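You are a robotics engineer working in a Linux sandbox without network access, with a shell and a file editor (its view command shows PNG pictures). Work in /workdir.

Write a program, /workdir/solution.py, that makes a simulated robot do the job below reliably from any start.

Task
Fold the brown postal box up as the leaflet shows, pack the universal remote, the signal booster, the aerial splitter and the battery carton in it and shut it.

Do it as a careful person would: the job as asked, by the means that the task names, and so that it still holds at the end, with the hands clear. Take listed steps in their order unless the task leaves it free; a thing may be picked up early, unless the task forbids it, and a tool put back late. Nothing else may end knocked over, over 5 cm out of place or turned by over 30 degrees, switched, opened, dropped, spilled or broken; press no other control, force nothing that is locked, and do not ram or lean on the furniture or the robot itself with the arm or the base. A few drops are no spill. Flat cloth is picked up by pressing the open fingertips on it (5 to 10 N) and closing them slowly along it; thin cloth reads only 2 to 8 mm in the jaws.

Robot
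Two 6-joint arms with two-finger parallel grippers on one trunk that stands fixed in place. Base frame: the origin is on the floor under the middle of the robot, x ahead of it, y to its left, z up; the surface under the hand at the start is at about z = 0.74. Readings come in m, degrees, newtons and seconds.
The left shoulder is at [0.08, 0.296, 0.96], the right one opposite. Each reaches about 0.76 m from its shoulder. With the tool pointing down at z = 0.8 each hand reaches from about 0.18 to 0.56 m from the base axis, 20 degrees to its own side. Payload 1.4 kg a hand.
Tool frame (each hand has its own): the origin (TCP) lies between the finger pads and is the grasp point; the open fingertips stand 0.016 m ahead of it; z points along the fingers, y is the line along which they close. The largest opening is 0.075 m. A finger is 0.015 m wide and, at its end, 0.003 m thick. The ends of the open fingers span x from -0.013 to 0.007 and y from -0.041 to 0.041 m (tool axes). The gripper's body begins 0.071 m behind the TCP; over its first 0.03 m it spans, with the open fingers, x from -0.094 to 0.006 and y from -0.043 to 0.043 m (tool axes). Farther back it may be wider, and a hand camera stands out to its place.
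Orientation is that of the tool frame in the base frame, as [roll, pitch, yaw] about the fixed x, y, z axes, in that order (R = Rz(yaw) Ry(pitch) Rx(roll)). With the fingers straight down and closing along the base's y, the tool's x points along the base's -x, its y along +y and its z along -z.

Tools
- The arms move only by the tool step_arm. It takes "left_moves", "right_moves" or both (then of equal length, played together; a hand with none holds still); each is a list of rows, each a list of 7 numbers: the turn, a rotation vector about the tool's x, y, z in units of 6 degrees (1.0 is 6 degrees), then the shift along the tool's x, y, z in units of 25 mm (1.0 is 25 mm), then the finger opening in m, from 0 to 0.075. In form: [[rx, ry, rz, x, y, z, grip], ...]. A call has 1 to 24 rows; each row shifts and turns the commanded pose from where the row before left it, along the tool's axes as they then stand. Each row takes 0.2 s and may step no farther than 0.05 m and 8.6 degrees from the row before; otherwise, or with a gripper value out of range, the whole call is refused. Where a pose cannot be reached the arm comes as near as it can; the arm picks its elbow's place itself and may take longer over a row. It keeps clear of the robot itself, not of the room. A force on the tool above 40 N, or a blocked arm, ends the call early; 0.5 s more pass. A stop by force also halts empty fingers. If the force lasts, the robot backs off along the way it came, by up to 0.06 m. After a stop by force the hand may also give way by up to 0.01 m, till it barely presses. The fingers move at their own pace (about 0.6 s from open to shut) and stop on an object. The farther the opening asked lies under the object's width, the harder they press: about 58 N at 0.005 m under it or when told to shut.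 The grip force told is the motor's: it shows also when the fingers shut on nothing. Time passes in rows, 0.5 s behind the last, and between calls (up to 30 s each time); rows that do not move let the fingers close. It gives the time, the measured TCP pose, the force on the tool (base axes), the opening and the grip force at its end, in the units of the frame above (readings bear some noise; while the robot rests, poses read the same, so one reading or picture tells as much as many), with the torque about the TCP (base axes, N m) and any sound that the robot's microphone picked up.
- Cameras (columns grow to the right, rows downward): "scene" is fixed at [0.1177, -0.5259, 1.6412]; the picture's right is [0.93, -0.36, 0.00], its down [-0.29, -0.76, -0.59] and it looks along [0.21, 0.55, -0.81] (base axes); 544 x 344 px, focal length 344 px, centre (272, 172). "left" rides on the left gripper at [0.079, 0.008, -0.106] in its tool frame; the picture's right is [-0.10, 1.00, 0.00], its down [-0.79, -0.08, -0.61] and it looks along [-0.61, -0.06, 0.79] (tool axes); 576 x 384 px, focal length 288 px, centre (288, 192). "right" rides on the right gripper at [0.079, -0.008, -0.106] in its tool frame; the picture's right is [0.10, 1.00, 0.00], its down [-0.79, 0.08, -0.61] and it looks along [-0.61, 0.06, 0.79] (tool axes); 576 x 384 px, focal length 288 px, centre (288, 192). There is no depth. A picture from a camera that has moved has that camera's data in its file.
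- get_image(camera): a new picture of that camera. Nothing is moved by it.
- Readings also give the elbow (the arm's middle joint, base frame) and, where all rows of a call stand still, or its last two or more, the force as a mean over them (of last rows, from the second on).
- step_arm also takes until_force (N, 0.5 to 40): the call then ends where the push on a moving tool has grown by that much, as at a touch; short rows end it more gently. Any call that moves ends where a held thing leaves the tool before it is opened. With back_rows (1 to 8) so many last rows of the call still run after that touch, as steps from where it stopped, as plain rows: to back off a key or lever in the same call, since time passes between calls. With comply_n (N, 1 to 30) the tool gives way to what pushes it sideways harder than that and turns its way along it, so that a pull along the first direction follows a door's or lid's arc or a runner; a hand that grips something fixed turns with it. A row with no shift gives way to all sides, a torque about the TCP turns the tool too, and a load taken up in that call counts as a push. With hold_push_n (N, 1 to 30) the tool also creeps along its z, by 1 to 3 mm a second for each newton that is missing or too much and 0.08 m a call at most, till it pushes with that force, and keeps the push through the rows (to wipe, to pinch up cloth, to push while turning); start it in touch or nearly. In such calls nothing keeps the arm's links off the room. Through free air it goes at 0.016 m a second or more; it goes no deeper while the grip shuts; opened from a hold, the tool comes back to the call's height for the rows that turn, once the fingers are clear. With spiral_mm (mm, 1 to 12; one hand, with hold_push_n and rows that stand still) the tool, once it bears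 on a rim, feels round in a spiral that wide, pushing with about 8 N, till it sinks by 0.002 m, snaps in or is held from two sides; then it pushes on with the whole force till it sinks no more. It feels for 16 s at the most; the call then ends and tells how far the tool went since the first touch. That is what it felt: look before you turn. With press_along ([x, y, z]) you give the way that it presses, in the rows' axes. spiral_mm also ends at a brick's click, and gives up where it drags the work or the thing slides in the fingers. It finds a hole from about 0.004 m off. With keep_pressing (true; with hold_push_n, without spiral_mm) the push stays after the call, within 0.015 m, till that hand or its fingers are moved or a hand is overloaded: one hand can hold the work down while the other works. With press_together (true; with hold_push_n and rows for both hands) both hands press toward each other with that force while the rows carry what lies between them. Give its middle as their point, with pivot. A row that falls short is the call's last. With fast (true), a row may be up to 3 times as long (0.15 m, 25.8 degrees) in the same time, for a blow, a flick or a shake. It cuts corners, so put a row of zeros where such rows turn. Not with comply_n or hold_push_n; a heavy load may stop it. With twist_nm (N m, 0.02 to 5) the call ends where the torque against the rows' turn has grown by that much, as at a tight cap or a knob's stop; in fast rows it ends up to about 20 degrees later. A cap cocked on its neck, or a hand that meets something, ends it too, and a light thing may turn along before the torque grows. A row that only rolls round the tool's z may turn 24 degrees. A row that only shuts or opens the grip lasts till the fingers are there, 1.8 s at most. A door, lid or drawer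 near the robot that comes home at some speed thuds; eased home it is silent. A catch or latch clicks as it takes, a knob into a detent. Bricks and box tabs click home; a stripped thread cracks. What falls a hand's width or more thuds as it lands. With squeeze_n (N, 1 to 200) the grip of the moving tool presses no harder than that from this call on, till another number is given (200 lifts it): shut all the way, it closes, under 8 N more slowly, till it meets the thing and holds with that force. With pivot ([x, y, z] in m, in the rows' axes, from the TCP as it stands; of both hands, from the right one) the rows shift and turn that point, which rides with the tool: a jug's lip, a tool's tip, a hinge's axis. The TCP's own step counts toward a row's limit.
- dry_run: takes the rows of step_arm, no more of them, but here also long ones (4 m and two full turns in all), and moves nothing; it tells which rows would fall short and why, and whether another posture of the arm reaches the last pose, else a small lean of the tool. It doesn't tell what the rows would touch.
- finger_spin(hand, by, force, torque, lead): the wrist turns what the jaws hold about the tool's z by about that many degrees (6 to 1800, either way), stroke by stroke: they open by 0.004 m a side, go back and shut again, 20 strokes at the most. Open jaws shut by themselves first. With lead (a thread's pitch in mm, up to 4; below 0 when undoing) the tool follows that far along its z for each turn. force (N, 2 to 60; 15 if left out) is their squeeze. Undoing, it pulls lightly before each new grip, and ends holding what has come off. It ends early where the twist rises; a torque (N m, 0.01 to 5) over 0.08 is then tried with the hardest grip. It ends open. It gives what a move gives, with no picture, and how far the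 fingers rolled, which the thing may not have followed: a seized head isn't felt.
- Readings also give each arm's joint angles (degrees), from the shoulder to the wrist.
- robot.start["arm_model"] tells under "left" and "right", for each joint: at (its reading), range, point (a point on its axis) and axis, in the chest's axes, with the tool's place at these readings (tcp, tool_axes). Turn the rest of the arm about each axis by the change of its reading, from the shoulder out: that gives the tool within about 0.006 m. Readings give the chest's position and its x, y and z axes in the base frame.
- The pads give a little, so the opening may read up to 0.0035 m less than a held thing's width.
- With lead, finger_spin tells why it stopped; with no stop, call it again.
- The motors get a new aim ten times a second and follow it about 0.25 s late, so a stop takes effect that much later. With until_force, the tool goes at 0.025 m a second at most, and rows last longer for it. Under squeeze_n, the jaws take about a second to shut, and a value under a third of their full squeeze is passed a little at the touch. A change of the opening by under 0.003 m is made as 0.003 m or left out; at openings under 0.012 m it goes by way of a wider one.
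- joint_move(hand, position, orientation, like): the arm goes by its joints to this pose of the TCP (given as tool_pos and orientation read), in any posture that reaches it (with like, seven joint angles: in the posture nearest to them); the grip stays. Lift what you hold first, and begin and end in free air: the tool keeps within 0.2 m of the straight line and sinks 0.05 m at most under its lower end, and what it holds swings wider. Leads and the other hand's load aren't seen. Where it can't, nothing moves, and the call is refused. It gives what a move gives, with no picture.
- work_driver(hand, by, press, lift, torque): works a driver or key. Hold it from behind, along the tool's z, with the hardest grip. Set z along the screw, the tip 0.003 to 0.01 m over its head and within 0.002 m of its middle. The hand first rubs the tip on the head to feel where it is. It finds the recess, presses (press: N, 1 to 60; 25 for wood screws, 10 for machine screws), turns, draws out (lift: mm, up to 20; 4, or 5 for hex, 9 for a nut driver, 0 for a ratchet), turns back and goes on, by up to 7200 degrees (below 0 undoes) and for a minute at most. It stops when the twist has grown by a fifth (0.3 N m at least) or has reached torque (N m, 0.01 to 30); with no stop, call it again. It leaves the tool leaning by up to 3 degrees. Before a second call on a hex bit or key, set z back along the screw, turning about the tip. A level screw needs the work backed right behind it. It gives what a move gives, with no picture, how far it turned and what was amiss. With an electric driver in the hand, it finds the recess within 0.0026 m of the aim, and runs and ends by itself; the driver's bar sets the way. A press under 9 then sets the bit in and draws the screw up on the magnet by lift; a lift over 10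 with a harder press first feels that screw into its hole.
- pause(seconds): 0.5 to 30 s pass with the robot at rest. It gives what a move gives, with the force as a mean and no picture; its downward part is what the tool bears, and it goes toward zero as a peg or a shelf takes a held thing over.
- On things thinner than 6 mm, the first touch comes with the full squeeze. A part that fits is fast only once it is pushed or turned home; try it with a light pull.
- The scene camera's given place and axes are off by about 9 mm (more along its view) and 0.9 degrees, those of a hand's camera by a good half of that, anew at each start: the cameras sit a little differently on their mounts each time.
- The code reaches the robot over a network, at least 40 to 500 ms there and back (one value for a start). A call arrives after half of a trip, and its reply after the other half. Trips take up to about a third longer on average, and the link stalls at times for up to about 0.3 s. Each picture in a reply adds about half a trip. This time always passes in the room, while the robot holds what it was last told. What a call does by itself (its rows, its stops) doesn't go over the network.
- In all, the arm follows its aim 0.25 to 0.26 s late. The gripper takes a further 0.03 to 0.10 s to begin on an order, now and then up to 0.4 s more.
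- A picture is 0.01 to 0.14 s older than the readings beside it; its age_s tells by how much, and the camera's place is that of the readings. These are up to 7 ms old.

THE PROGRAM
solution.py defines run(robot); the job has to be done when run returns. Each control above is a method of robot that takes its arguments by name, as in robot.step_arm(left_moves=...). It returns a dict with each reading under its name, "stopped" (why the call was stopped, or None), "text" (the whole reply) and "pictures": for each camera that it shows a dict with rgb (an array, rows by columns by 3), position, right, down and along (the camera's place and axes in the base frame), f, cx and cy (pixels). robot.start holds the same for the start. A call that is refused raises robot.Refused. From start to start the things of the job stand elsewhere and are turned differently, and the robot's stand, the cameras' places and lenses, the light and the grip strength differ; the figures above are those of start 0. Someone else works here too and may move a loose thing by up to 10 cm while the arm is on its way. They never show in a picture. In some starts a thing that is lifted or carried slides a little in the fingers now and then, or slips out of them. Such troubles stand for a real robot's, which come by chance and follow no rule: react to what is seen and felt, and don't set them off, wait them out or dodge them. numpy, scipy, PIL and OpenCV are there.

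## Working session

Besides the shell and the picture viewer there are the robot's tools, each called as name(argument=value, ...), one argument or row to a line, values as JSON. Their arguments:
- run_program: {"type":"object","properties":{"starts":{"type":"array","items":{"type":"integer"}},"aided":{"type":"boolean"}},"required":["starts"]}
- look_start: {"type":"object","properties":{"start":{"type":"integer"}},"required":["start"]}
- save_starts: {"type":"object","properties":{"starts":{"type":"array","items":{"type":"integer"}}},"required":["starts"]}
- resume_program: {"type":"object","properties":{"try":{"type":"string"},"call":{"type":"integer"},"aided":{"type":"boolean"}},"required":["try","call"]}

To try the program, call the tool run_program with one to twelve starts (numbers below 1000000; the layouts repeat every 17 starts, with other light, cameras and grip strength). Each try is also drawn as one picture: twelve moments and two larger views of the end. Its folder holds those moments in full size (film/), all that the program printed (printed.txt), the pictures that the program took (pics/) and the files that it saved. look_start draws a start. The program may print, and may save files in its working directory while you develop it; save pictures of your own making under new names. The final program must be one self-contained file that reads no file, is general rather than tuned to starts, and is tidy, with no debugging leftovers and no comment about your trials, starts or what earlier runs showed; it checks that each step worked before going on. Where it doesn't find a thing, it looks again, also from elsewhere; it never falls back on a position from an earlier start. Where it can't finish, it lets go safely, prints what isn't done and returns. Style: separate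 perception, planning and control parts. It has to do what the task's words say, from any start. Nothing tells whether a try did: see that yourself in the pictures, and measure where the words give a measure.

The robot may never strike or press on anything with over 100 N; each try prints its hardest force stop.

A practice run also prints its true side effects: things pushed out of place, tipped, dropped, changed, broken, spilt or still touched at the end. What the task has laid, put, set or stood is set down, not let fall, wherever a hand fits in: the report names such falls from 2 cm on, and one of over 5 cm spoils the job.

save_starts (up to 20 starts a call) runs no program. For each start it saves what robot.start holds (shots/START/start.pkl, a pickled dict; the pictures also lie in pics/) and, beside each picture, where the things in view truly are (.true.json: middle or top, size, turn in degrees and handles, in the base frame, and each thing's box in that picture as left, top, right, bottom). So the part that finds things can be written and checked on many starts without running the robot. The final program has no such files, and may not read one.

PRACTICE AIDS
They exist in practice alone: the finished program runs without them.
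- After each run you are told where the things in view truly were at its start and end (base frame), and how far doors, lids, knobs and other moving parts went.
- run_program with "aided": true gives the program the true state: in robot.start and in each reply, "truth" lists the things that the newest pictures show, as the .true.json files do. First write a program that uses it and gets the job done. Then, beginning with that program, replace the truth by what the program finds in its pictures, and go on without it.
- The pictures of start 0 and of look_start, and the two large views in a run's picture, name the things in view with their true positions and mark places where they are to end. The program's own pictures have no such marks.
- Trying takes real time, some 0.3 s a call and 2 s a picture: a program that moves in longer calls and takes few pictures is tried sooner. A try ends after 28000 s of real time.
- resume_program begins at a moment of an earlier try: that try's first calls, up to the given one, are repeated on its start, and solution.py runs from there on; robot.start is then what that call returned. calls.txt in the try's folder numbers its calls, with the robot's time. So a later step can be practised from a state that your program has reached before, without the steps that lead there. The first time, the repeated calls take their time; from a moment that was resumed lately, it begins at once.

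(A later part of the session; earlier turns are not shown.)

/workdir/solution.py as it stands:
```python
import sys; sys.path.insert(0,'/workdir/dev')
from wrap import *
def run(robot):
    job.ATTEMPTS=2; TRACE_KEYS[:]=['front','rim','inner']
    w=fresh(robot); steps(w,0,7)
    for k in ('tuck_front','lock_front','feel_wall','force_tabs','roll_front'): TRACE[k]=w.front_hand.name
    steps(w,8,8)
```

run_program(
  starts=[211,210],
  aided=true,
)

```text
start 211: the program ran to its end; ended at 496 s after 338 calls; force stops 0; side effects: none; picture: runs/108_start211/film.png
truly, at the start (base frame, m): brown postal box middle [0.467, -0.047, 0.741], turned -179.0 degrees; universal remote middle [0.653, 0.247, 0.749], turned -47.0 degrees; brown postal box inside top [0.467, -0.048, 0.743], turned -179.0 degrees; signal booster middle [0.535, -0.536, 0.751], turned 4.0 degrees; aerial splitter middle [0.481, -0.442, 0.748], turned 26.0 degrees; battery carton middle [0.398, 0.268, 0.748], turned 91.0 degrees; brown postal box right lid wing middle [0.354, -0.259, 0.741], turned to 0.0 degrees (shut 90.0, open 0.0); brown postal box right back ear middle [0.342, -0.154, 0.741], turned to 0.0 degrees (shut 90.0, open 0.0); brown postal box lid middle [0.47, -0.254, 0.741], turned to 0.0 degrees (shut 90.0, open 0.0); brown postal box right front ear middle [0.339, 0.059, 0.741], turned to -0.0 degrees (shut 90.0, open 0.0); brown postal box lid flap middle [0.471, -0.35, 0.741], turned to 0.0 degrees (shut 90.0, open 0.0); brown postal box back wall middle [0.468, -0.153, 0.741], turned to -0.0 degrees (shut 90.0, open 0.0); brown postal box right side middle [0.34, -0.048, 0.741], turned to 0.0 degrees (shut 90.0, open 0.0); brown postal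 box front wall middle [0.465, 0.06, 0.741], turned to -0.0 degrees (shut 90.0, open 0.0); brown postal box wall top middle [0.465, 0.087, 0.741], turned to -0.0 degrees (shut 90.0, open 0.0); brown postal box left lid wing middle [0.585, -0.255, 0.741], turned to 0.0 degrees (shut 90.0, open 0.0)
truly, at the end (base frame, m): brown postal box middle [0.393, 0.005, 0.741], turned -178.0 degrees; universal remote middle [0.653, 0.247, 0.749], turned -47.0 degrees; brown postal box inside top [0.393, 0.003, 0.743], turned -178.0 degrees; signal booster middle [0.535, -0.536, 0.751], turned 4.0 degrees; aerial splitter middle [0.481, -0.442, 0.748], turned 26.0 degrees; battery carton middle [0.408, 0.299, 0.748], turned 179.0 degrees; brown postal box lid flap middle [0.401, -0.299, 0.742], turned to 0.0 degrees (shut 90.0, open 0.0); brown postal box right lid wing middle [0.283, -0.209, 0.742], turned to 0.1 degrees (shut 90.0, open 0.0); brown postal box lid middle [0.399, -0.202, 0.741], turned to -0.0 degrees (shut 90.0, open 0.0); brown postal box right back ear middle [0.321, -0.077, 0.766], turned to 85.8 degrees (shut 90.0, open 0.0); brown postal box wall top middle [0.391, 0.083, 0.791], turned to 89.6 degrees (shut 90.0, open 0.0); brown postal box left lid wing middle [0.514, -0.202, 0.742], turned to 0.1 degrees (shut 90.0, open 0.0); brown postal box back wall middle [0.396, -0.101, 0.741], turned to 0.0 degrees (shut 90.0, open 0.0); brown postal box front wall middle [0.391, 0.087, 0.766], turned to 89.4 degrees (shut 90.0, open 0.0); brown postal box inner wall middle [0.391, 0.08, 0.766], turned to 89.6 degrees (shut 90.0, open 0.0); brown postal box left back ear middle [0.469, -0.073, 0.766], turned to 86.8 degrees (shut 90.0, open 0.0)
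truly, parts that move: brown postal box right lid wing turns from 90 (shut) to 0 (open) degrees: 0 at the start, 0 to 0.1 on the way, 0.1 at the end; brown postal box right back ear turns from 90 (shut) to 0 (open) degrees: 0 at the start, -69.9 to 160.2 on the way, 85.8 at the end; brown postal box lid turns from 90 (shut) to 0 (open) degrees: 0 at the start, 0 to 0 on the way, -0 at the end; brown postal box right front ear turns from 90 (shut) to 0 (open) degrees: -0 at the start, -70 to 153.7 on the way, 89.6 at the end; brown postal box lid flap turns from 90 (shut) to 0 (open) degrees: 0 at the start, 0 to 0.1 on the way, 0 at the end; brown postal box back wall turns from 90 (shut) to 0 (open) degrees: -0 at the start, -0.1 to -0 on the way, 0 at the end; brown postal box right side turns from 90 (shut) to 0 (open) degrees: 0 at the start, 0 to 158.3 on the way, 89.2 at the end; brown postal box front wall turns from 90 (shut) to 0 (open) degrees: -0 at the start, -0.1 to 91.1 on the way, 89.4 at the end
OK 7 [] bear+=86 fear+=82 side+=89 side-=86 fear-=91 bear-=87
OK 8 [] bear+=86 fear+=90 inner=90 side+=89 rim=90 front=89 side-=89 fear-=90 bear-=87

start 210: the program ran to its end; ended at 589 s after 354 calls; force stops 0; side effects: none; picture: runs/108_start210/film.png
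truly, at the start (base frame, m): brown postal box middle [0.461, 0.094, 0.741], turned 163.0 degrees; brown postal box inside top [0.46, 0.092, 0.743], turned 163.0 degrees; signal booster middle [0.4, -0.317, 0.751], turned -91.0 degrees; aerial splitter middle [0.292, -0.272, 0.748], turned -33.0 degrees; battery carton middle [0.551, 0.384, 0.748], turned 138.0 degrees; brown postal box right lid wing middle [0.289, -0.074, 0.741], turned to 0.0 degrees (shut 90.0, open 0.0); brown postal box right back ear middle [0.309, 0.029, 0.741], turned to 0.0 degrees (shut 90.0, open 0.0); brown postal box lid middle [0.401, -0.105, 0.741], turned to 0.0 degrees (shut 90.0, open 0.0); brown postal box right front ear middle [0.371, 0.233, 0.741], turned to -0.0 degrees (shut 90.0, open 0.0); brown postal box back wall middle [0.43, -0.008, 0.741], turned to -0.0 degrees (shut 90.0, open 0.0); brown postal box lid flap middle [0.373, -0.197, 0.741], turned to 0.0 degrees (shut 90.0, open 0.0); brown postal box right side middle [0.34, 0.13, 0.741], turned to 0.0 degrees (shut 90.0, open 0.0); brown postal box wall top middle [0.499, 0.222, 0.741], turned to -0.0 degrees (shut 90.0, open 0.0); brown postal box front wall middle [0.491, 0.196, 0.741], turned to -0.0 degrees (shut 90.0, open 0.0); brown postal box inner wall middle [0.507, 0.249, 0.741], turned to -0.0 degrees (shut 90.0, open 0.0); brown postal box left lid wing middle [0.511, -0.141, 0.741], turned to 0.0 degrees (shut 90.0, open 0.0)
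truly, at the end (base frame, m): brown postal box middle [0.394, 0.037, 0.741], turned -179.0 degrees; universal remote middle [0.282, 0.493, 0.749], turned -175.0 degrees; brown postal box inside top [0.394, 0.036, 0.743], turned -179.0 degrees; signal booster middle [0.402, -0.37, 0.751], turned -89.0 degrees; aerial splitter middle [0.304, -0.451, 0.748], turned -88.0 degrees; battery carton middle [0.551, 0.384, 0.748], turned 138.0 degrees; brown postal box lid flap middle [0.397, -0.266, 0.742], turned to 0.1 degrees (shut 90.0, open 0.0); brown postal box right lid wing middle [0.28, -0.174, 0.742], turned to 0.1 degrees (shut 90.0, open 0.0); brown postal box lid middle [0.396, -0.17, 0.741], turned to -0.0 degrees (shut 90.0, open 0.0); brown postal box wall top middle [0.393, 0.116, 0.791], turned to 84.0 degrees (shut 90.0, open 0.0); brown postal box front wall middle [0.393, 0.119, 0.766], turned to 89.4 degrees (shut 90.0, open 0.0); brown postal box inner wall middle [0.393, 0.112, 0.767], turned to 95.2 degrees (shut 90.0, open 0.0); brown postal box left lid wing middle [0.512, -0.172, 0.742], turned to 0.1 degrees (shut 90.0, open 0.0); brown postal box right back ear middle [0.32, -0.043, 0.766], turned to 87.8 degrees (shut 90.0, open 0.0); brown postal box back wall middle [0.395, -0.069, 0.741], turned to 0.0 degrees (shut 90.0, open 0.0); brown postal box right side middle [0.292, 0.036, 0.766], turned to 89.0 degrees (shut 90.0, open 0.0)
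truly, parts that move: brown postal box right lid wing turns from 90 (shut) to 0 (open) degrees: 0 at the start, 0 to 0.1 on the way, 0.1 at the end; brown postal box right back ear turns from 90 (shut) to 0 (open) degrees: 0 at the start, -69.3 to 161.8 on the way, 87.8 at the end; brown postal box lid turns from 90 (shut) to 0 (open) degrees: 0 at the start, 0 to 0 on the way, -0 at the end; brown postal box right front ear turns from 90 (shut) to 0 (open) degrees: -0 at the start, -69.3 to 146.3 on the way, 89.6 at the end; brown postal box back wall turns from 90 (shut) to 0 (open) degrees: -0 at the start, -0.2 to -0 on the way, 0 at the end; brown postal box lid flap turns from 90 (shut) to 0 (open) degrees: 0 at the start, 0 to 0.1 on the way, 0.1 at the end; brown postal box right side turns from 90 (shut) to 0 (open) degrees: 0 at the start, 0 to 158.1 on the way, 89 at the end; brown postal box wall top turns from 90 (shut) to 0 (open) degrees: -0 at the start, -0 to 84 on the way, 84 at the end
OK 7 [] fear+=80 side+=90 bear+=88 side-=87 bear-=87 fear-=91
OK 8 [] fear+=90 side+=89 inner=95 rim=84 front=89 bear+=88 side-=89 bear-=87 fear-=90
```

```bash
cd /workdir && cp backup/solution_107.py solution.py && wc -l solution.py && diff -r src backup/src_107 -x __pycache__ && echo same
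```

```text
2221 solution.py
same
```

```bash
cd /workdir && wc -l src/*.py && grep -n "^def \|^class \|^    def " src/folding.py && cat tmp/lg
```

```text
   229 src/control.py
   582 src/folding.py
    96 src/geometry.py
   184 src/handling.py
    94 src/job.py
   146 src/models.py
   467 src/perception.py
   274 src/planning.py
   146 src/surveying.py
  2218 total
8:class Hold:
11:    def __init__(self, w, arm, spot, tilt=32, push=20):
15:    def at(self, height, push=0.0):
18:    def press(self):
22:    def ease(self):
25:    def __enter__(self):
30:    def __exit__(self, trouble, *_):
37:def slide_box(w, goal, push=10):
43:    def aims(frame, height=0, force=0.0, ahead=None):
52:    def through(*stages):
73:def bring_box(w, goal):
89:def lift_edge(w, arm, name, edge, inward, along, top=24):
91:    def at(roll, opening, grip, force, z=3, inset=72):
120:class Panel:
123:    def __init__(self, w, name, arm, hinge, inward, depth, along):
129:    def start(self):
137:    def beside(self, angle, overlap, back=0.0, push=0.0):
144:    def on(self, angle, push=0.0, back=0.0):
150:    def ready(self):
154:    def bend(self, angle, push, rest):
175:    def measure(self, expected):
184:def raise_side(w, s):
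198:def ear_name(s, end):
202:def fold_ear(w, s, end, top=160):
207:    def at(angle, up=0.0, push=0.0):
217:    def measure():
222:    def sweep():
246:def square_side(w, arm, s):
250:    def at(x, z, push=0.0):
259:def square_sides(w):
280:def at_front(w, y, z, tilt, opening, force=(0, 0, 0), grip=None, x=12):
286:def scoop_front(w, arm, opening):
288:    def rising(angle, back=0.0, up=0.0, push=0.0):
302:def crease_rim(w, arm):
304:    def at(rim, back=0.0, grip=0.0):
320:def roll_front(w, arm):
322:    def rolling(angle, outer):
336:def right_front(w, arm):
338:    def at(angle, up=0.0, push=0.0):
348:def tuck_front(w, arm):
358:def around_wall(w, wall, z, opening, push=0.0, grip=None, x=12):
363:def feel_wall(w, arm, wall):
373:def force_tabs(w, arm, hold, wall):
392:def lock_front(w, arm, hold):
394:    def on_top(z, push=0.0):
415:def front_is_locked(w):
419:def fold_front(w):
440:def fold_lid_panel(w, panel, attempts, expected, least):
454:def fold_wing(w, s):
459:def fold_flap(w):
473:def swing_lid(w, arm):
475:    def at(angle, grip, up=0):
490:def sweep_lid(w, arm):
494:    def under(back, lid, spot):
509:def astride(w, lid, flap, lever=28, push=(0, 0), up=0.0):
519:def steady_lid(w, arm):
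527:def behind_box(w, y, z, push=0.0):
531:def back_box(w, arm):
539:def tuck_flap(w, arm):
557:def shut_lid(w):
577:def check_lid(w):
#!/bin/bash
# lg run from to [pattern]
awk -v a=$2 -v b=$3 '{if(match($0,/\[[0-9]+\]/)){n=substr($0,RSTART+1,RLENGTH-2)+0}; if(n>=a&&n<=b)print}' /workdir/runs/$1/log.txt | grep -E "${4:-.}" | sed -E 's/\. / /g; s/\.\]/]/g; s/ +/ /g; s/\[ /[/g; s/ \]/]/g; s/boxerr/be/; s/back ear/bear/g; s/front ear/fear/g' | cut -c1-${W:-150}
```

```bash
cd /workdir && sed -n 276,440p src/folding.py
```

```text
FRONT_STATES = [dict(front=front, rim=rim, inner=inner) for front, rim, inner in (
    (0, 0, 0), (0, 5, 9), (25, 8, 12), (45, 15, 20), (50, 40, 15), (52, 51, 64), (70, 60, 80), (89, 90, 89))]


def at_front(w, y, z, tilt, opening, force=(0, 0, 0), grip=None, x=12):
    """The front hand with the end of its inner finger at y, z."""
    R = tool(EX, EY, tilt)
    return w.aim(vec(x, y, z), R, pad(R, -EY, opening * MM), opening * MM if grip is None else grip, force)


def scoop_front(w, arm, opening):
    """Gets a fingertip under the front wall's free end and raises the wall, opening the jaws. Returns the way back."""
    def rising(angle, back=0.0, up=0.0, push=0.0):
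        T = panel_poses({**w.folds, 'front': angle})['inner']
        _, y, z = apply(T, vec(0, -162 + 4 * (opening > 0), -6) * MM) / MM
        tilt, wide = np.interp(angle, [30, 90], [35, 44 if opening else 22]), np.interp(angle, [45, 88], [0, opening])
        return at_front(w, y - back, max(z, 2) + up, tilt, wide, T[:3, 2] * push)

    start = max(w.folds['front'] - 10, 0)
    w.move({arm: [rising(start, 42, 50), rising(start, 38, 6)]}, rest=2)
    w.look(arm)
    way = [rising(start, 33), rising(start, 13)] + [rising(a, push=2.5) for a in np.linspace(start + 10, 88, 9)]
    w.move({arm: way}, step=0.015, rest=1)
    return [rising(70), rising(50), rising(32, 10), rising(32, 15, 60)]


def crease_rim(w, arm):
    """Takes the inner wall and the rim between the pads and turns them together, so that the rim's own crease gives."""
    def at(rim, back=0.0, grip=0.0):
        poses = panel_poses({**w.folds, 'front': 47, 'rim': rim})
        return w.aim(apply(poses['rim'], vec(12, -132.5 - back, 1.5) * MM) / MM, tool(EX, EY, 43 - rim), grip=grip,
                     force=-poses['front'][:3, 2] * np.interp(rim, [10, 40], [0, 3]))

    w.move({arm: at(10, 72, 0.05)}, rest=2)
    w.expect({'front': 41, 'rim': w.folds['rim'] + 2, 'inner': w.folds['inner'] + 3}, 4)
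    w.look(arm)
    w.move({arm: [at(10, 10, 0.05), at(10, 0, 0.03), at(10, 0, 0.016)]}, step=0.015, rest=1)
    w.move({arm: at(10)}, rest=3)
    w.move({arm: [at(rim) for rim in np.linspace(16, 64, 9)]}, rest=3)
    w.move({arm: [at(45), at(30), at(30, 0, 0.04)]}, rest=2)
    w.move({arm: at(30, 75, 0.04)})
    w.expect({'front': 40, 'rim': 28, 'inner': 9}, 5)


def roll_front(w, arm):
    """Raises the front wall and, with the outer finger against it, rolls its upper part over the ears."""
    def rolling(angle, outer):
        (c, s), off = cos_sin(angle), np.interp(angle, [0, 90], [5, 1.5])
        y, z = -79 + 29 * s - off * c, 53 + 29 * c + off * s
        span = y - outer, z - 37
        return at_front(w, y, z, heading(span), np.hypot(*span), vec(0, c, -s) * 5 + vec(y=2))

    if w.folds['rim'] < 20:
        w.move({arm: scoop_front(w, arm, 0)})
        crease_rim(w, arm)
    scoop_front(w, arm, 56)
    rows = ((30, -108), (45, -96), (60, -88), (75, -86), (86, -86))
    w.move({arm: [rolling(*row) for row in rows if row[0] > w.folds['rim'] + w.folds['inner'] - 5]}, step=0.006, rest=1)


def right_front(w, arm):
    """Pushes a front wall that is rolled over, but has sprung outward, upright between the open fingers."""
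    def at(angle, up=0.0, push=0.0):
        (c, s), (across, rise) = cos_sin(angle), 75 * np.array(cos_sin(36))
        return at_front(w, -81.7 - 34 * c - 3 * s + across, 34 * s + rise + up, 36, 75, vec(y=push))

    start = max(w.folds['front'] - 22, 15)
    w.move({arm: [at(start, 50), at(start)]}, rest=2)
    way = [at(a, 0, 4) for a in np.linspace(start + 15, 90, 6)] + [at_front(w, -46, 66, 32, 47, (0, 2, -2))]
    w.move({arm: way}, step=0.01, rest=1)


def tuck_front(w, arm):
    """Folds the inner wall down between the fingers."""
    at = partial(at_front, w)
    w.move({arm: [at(-46, 50, 22, 44, (0, 0, -5)), at(-46, 40, 16, 40, (0, 0, -5))]}, step=0.004, rest=1)
    if arm.force[2] > 18:
        raise Trouble('the inner wall does not fold down')
    w.move({arm: [at(-46, 25, 8, 38, (0, 0, -4)), at(-47, 10, 0, 36, (0, 0, -2))]}, step=0.005, rest=2)
    w.move({arm: [at(-55, 10, 0, 28), at(-61, 10, 0, 22)]}, step=0.003, rest=2)


def around_wall(w, wall, z, opening, push=0.0, grip=None, x=12):
    """The front hand's fingers on both sides of the double wall, whose middle is at y = wall."""
    return at_front(w, wall + opening / 2, z, 0, opening, (0, 0, -push), grip, x)


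def feel_wall(w, arm, wall):
    """Clamps the double wall for a moment and returns where its middle is."""
    w.move({arm: around_wall(w, wall, 11, 9.8, grip=0)}, step=0.003, rest=5)
    if not 0.005 < arm.opening < 0.012:
        raise Trouble('the double wall is not between the fingers')
    wall = apply(inv(w.box), apply(arm.pose(), TIP))[1] / MM
    let_go(w, arm, 0.017)
    return wall


def force_tabs(w, arm, hold, wall):
    """For stiff creases: the jaws only guide the double wall while the other hand bears on its top."""
    around, top = partial(around_wall, w, wall, x=-45), Hold(w, hold.arm, vec(70, wall - 6, 51), tilt=73, push=19)
    between = w.aim(vec(50, 0, 75), tool(EX, -EY, 50))
    w.move({arm: around(16, 17)}, step=0.01, rest=2)
    hold.ease()
    w.move({hold.arm: [between, top.at(30)]}, rest=2)
    top.press()
    for opening, push in ((10.5, 23), (10.5, 27), (14, 27), (9, 27), (9, 31)):
        if w.clicks < 2:
            w.move({arm: around(14, opening), hold.arm: top.at(2, push)}, step=0.005, rest=6)
    top.ease()
    w.move({hold.arm: [top.at(30), between]})
    hold.press()
    let_go(w, arm, 0.022)
    if w.clicks < 2:
        raise Trouble('the tabs of the front wall do not click home')


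def lock_front(w, arm, hold):
    """Strokes the double wall's tabs down into their slots and presses them home from above."""
    def on_top(z, push=0.0):
        return w.aim(vec(12, wall + 4.5, z), tool(unit(EX + EY)), grip=0, force=vec(z=-push))

    wall = feel_wall(w, arm, -78.3)
    around = partial(around_wall, w, wall)
    w.move({arm: around(18, 17)}, rest=1)
    w.move({arm: around(18, 9.8, grip=0)}, rest=7, squeeze_n=14)
    w.move({arm: around(9, 9.8, 20, grip=0)}, step=0.003, rest=3)
    w.move({arm: around(11, 9.8, grip=0)}, rest=1)
    let_go(w, arm, 0.022 if w.clicks >= 2 else 0.017)
    if w.clicks < 2:
        force_tabs(w, arm, hold, wall)
        w.move({arm: around(11, 22)}, step=0.015, rest=2)
        wall = feel_wall(w, arm, wall)
    w.move({arm: [around_wall(w, wall, z, 22) for z in (12, 72)]}, step=0.015, rest=2)
    w.move({arm: on_top(68)}, rest=2)
    w.move({arm: [on_top(54), on_top(52, 12), on_top(52, 25)]}, step=0.004, rest=3)
    w.move({arm: [on_top(54), on_top(72)]}, rest=1)
    w.rise(arm)


def front_is_locked(w):
    return w.clicks >= 2 and w.folds['front'] > 80 and w.folds['rim'] + w.folds['inner'] > 165


def fold_front(w):
    arm = w.front_hand
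    if front_is_locked(w):
        return
    w.clicks = 0
    w.travel({w.lid_hand: w.aim(vec(20, 150, 110), tool(EX, -EY, 32), grip=0)})
    if w.folds['front'] + w.folds['rim'] + w.folds['inner'] <= 6:
        lift_edge(w, arm, 'inner', vec(18, -185.3), EY, EX, top=33)
    w.travel({arm: at_front(w, -190, 45 + 90 * cos_sin(w.folds['front'])[1], 30, 0)})
    with Hold(w, w.lid_hand, vec(20, 15)) as hold:
        (roll_front if w.folds['rim'] + w.folds['inner'] < 80 else right_front)(w, arm)
        tuck_front(w, arm)
        lock_front(w, arm, hold)
    w.expect(dict.fromkeys(('side+', 'side-', 'front ear+', 'front ear-'), 89), 2)
    w.expect(FRONT_STATES[-1], 3)
    stand_by(w, w.lid_hand)
    look_over(w, arm, -20, FRONT_STATES[-4:])
    if not front_is_locked(w):
        raise Trouble('the tabs of the front wall are not home')


def fold_lid_panel(w, panel, attempts, expected, least):
```

```bash
cd /workdir && cat dev/wrap.py && cat dev/peek.py && cat runs/108_start211/../108_start211/solution.py 2>/dev/null | head -30; ls runs/108_start211 runs/107_start211
```

```text
"""Development wrapper: logs truth against what the program measures, saves states for resuming."""
import sys; sys.path.insert(0,'/workdir/src')
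import pickle, traceback, time
from job import *
import control, job
np.set_printoptions(precision=1,suppress=True,linewidth=200)
NAMES={'inner wall':'inner','wall top':'rim','lid flap':'flap','front wall':'front','lid':'lid','back wall':'back'}
LOG=open('log.txt','w'); SHOTS=[]; STATES={}; TRACE={}; TRACE_KEYS=[]
def log(*a): print(*a,file=LOG,flush=True)
class Spy:
    def __init__(s,robot,base): s.r=robot; s.base=base; s.start=robot.start; s.Refused=robot.Refused; s.truth={}; s.w=None; s.t=0; s.fresh={}; s.fmax=0
    @property
    def n(s): return s.r._n-1+s.base
    def __getattr__(s,k):
        f=getattr(s.r,k)
        def call(**kw):
            w=s.w
            if w is not None and s.t:
                pass
            r=f(**kw); s.t=r.get('time',s.t)
            if r.get('truth'): s.fresh={t['name']:t for t in r['truth']}; s.truth.update(s.fresh)
            if k=='joint_move': log(f'  [{s.n}] ANCHOR',kw['hand'],(np.array(r[kw['hand']+'_tool_pos'])-kw['position'])*1000)
            if k=='step_arm':
                who=[x.name for x in traceback.extract_stack()[:-1] if 'src/' in x.filename and x.name not in('play','move','travel','<lambda>','run_there')][-2:]
                txt=''
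                for h in SIDE:
                    if h+'_moves' in kw: txt+=' %s p%s F%s o%.1f'%(h[0],(np.array(r[h+'_tool_pos'])-[0,0,.74])*1000,np.array(r[h+'_wrist_force']).round(),r[h+'_opening']*1000)+(' G%.0f'%r[h+'_grasp_force'] if r[h+'_opening']>.001 and r[h+'_grasp_force']>2 else '')
                if 'click' in r['text']: txt+=' CLICK*%d'%r['text'].count('click')
                if TRACE and any(k_ in '/'.join(who) for k_ in TRACE):
                    cam=TRACE[[k_ for k_ in TRACE if k_ in '/'.join(who)][0]]
                    q=s.r.get_image(camera=cam); s.fresh={t['name']:t for t in q['truth']}; s.truth.update(s.fresh)
                    txt+=' >> '+fs(true_folds(w),TRACE_KEYS or None)
                    sh=Shot(cam,q['pictures'][cam]); sh.n=s.n; SHOTS.append(sh)
                log(f'  [{s.n}] t{s.t:.0f}','/'.join(who),len(kw.get('left_moves') or kw['right_moves']),txt,r['stopped'] or '',r.get('sound') or '', re.search(r'.*out of reach.*',r['text']).group(0)[:300] if 'out of reach' in r['text'] else '')
            return r
        return call
def true_folds(w,fresh=True):
    T=w.robot.fresh if fresh else w.robot.truth; out={}; far='left' if np.linalg.det(w.box)>0 else 'right'
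    for k,t in T.items():
        if 'now' not in t: continue
        k=k.replace('brown postal box ',''); a,_,b=k.partition(' ')
        out[(b.replace('lid ','')+('-' if a==far else '+')) if a in('left','right') else NAMES.get(k,k)]=t['now']
    return out
def true_box(w):
    t=w.robot.truth.get('brown postal box')
    return t and box_frame(*t['centre'][:2],t['yaw']+90)
def fs(d,keys=None): return ' '.join('%s=%.0f'%(k.replace('front ','f').replace('back ','b'),v) for k,v in d.items() if abs(v)>1 and (keys is None or k in keys))
_look=Workplace.look
def look(w,arm,*a,**k):
    before=(w.box,dict(w.folds),dict(w.doubts))
    try: return _look(w,arm,*a,**k)
    finally:
        f=w.fit; tb=true_box(w); txt=''
        if tb is not None and hasattr(w,'gauge'):
            e=inv(w.gauge@tb)@w.box; txt='boxerr %s %.1f'%(e[:2,3]/MM,heading(e[:,0]))
        tf=true_folds(w); bad={k:w.folds[k] for k in tf if abs(tf[k]-w.folds[k])>5}
        log(f'  [{w.robot.n}] LOOK {arm.name[0]} sup {f.support} ag {f.against} shift',arm.shift/MM,'dbox',(inv(before[0])@w.box)[:2,3]/MM,txt,'| true',fs(tf),'| off',{k:round(v) for k,v in bad.items()})
        SHOTS[-1].ctx=before; SHOTS[-1].args=(a,k); SHOTS[-1].tf=tf
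Workplace.look=look
_shoot=Rig.shoot
def shoot(w,arm):
    s=_shoot(w,arm); s.cam0=s.camera; s.n=w.robot.n; s.truth=w.robot.fresh; SHOTS.append(s); return s
Rig.shoot=shoot
import handling
_sight=handling.sight
def sight(w,arm,name,*a):
    s=_sight(w,arm,name,*a); t=w.robot.truth.get(name)
    txt='none' if s is None else 'q%.1f ov%.2f sh%.2f moved %s'%(s.quality,s.overlap,s.share,(s.place[:2,3]-w.places[name][:2,3])/MM)
    if s is not None and t: txt+=' err %s'%((s.place[:3,3]-apply(w.gauge,t['centre']))[:2]/MM)
    log(f'  [{w.robot.n}] SIGHT {arm.name[0]} {name}',txt); return s
handling.sight=sight
def save(w,key):
    r=w.robot; w.robot=None; f=getattr(w,'fit',None); w.fit=None
    STATES[key]=(r.n,pickle.dumps(w)); w.robot=r; w.fit=f
    pickle.dump(STATES,open('states.pkl','wb'))
def restore(robot,folder,key):
    n,blob=pickle.load(open(f'/workdir/runs/{folder}/states.pkl','rb'))[key]
    w=pickle.loads(blob); [a.__dict__.setdefault('adrift',False) for a in w.arms.values()]; w.robot=Spy(robot,0); w.robot.base=n-w.robot.n; w.robot.w=w
    return w
def fresh(robot):
    w=Workplace(Spy(robot,0)); w.robot.w=w; return w
def report(w,tag):
    tb=true_box(w); txt=''
    if tb is not None and w.box is not None:
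        if not hasattr(w,'gauge'): w.gauge=w.box@inv(tb)
        txt='box(%.0f,%.0f,%.0f) '%(*w.box[:2,3]/MM,heading(w.box[:,1]))+fs(true_folds(w,False))
        for n in w.packed:
            t=w.robot.truth[n]; txt+=' %s%s/%.0f'%(n[-4:],apply(inv(tb),t['centre'])/MM,wrap(t['yaw']-heading(tb[:,0]),90))
    log(f'== [{w.robot.n}] t{w.robot.t:.0f} {tag}:',txt)
    return txt
def dump():
    for s in SHOTS:
        s.__dict__.pop('card_and_background',None)
        if s.rgb.ndim==3: s.rgb=cv2.imencode('.jpg',s.rgb[...,::-1],[cv2.IMWRITE_JPEG_QUALITY,97,cv2.IMWRITE_JPEG_SAMPLING_FACTOR,cv2.IMWRITE_JPEG_SAMPLING_FACTOR_444])[1].ravel()
    pickle.dump(SHOTS,open('shots.pkl','wb'))
def _print(*a):
    e=sys.exc_info()[1]
    where=[(x.name,x.lineno) for x in traceback.extract_tb(e.__traceback__)[2:-1]] if e else ''
    log('TROUBLE',*a,where); "test drop" in str(a[0]) or NOTES.append("[%d] %s"%(W[0].robot.n,str(a[0])[:90]))
job.print=_print; NOTES=[]; W=[None]
def steps(w,first=0,last=99):
    k=first; W[0]=w; txt=''
    try:
        for k,step in list(enumerate(STEPS))[first:last+1]:
            save(w,k); ok=carry_out(w,*step); txt=report(w,f'{k} {step[0]}')
            if not ok: print('FAILED',k,NOTES); return
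        save(w,k+1); print('OK',k,NOTES,fs(true_folds(w,False)))
    except Exception as e:
        print('CRASH',k,repr(e),NOTES,[(x.name,x.lineno) for x in traceback.extract_tb(e.__traceback__)[1:]]); traceback.print_exc(file=LOG)
    finally: dump()
def adopt(robot,folder,key,call):
    """State of step `key`, but the robot is at a later call (hands in free air)."""
    w=restore(robot,folder,key); w.robot.base=call-(w.robot.n-w.robot.base); W[0]=w
    for a in w.arms.values():
        a.update(robot.start); a.commanded=a.read; a.grip=a.opening if a.opening>.001 else 0; w.anchor(a)
    return w
import numpy as np
def run(robot):
    s=robot.start
    for h in('left','right'): print(h,[s[h+'_'+k] for k in('tool_pos','orientation','wrist_force','opening','grasp_force')])
    T={}
    for c in('right','left','scene'): T.update({t['name'][17:]:t.get('now',t.get('centre')) for t in robot.get_image(camera=c)['truth'] if 'postal' in t['name']})
    print(T)
import sys; sys.path.insert(0,'/workdir/dev')
from wrap import *
def run(robot):
    job.ATTEMPTS=2; TRACE_KEYS[:]=['front','rim','inner']
    w=fresh(robot); steps(w,0,7)
    for k in ('tuck_front','lock_front','feel_wall','force_tabs','roll_front'): TRACE[k]=w.front_hand.name
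    steps(w,8,8)
runs/107_start211:
calls.txt
film
film.png
pics
printed.txt
solution.py

runs/108_start211:
calls.txt
film
film.png
log.txt
pics
printed.txt
shots.pkl
solution.py
states.pkl
```

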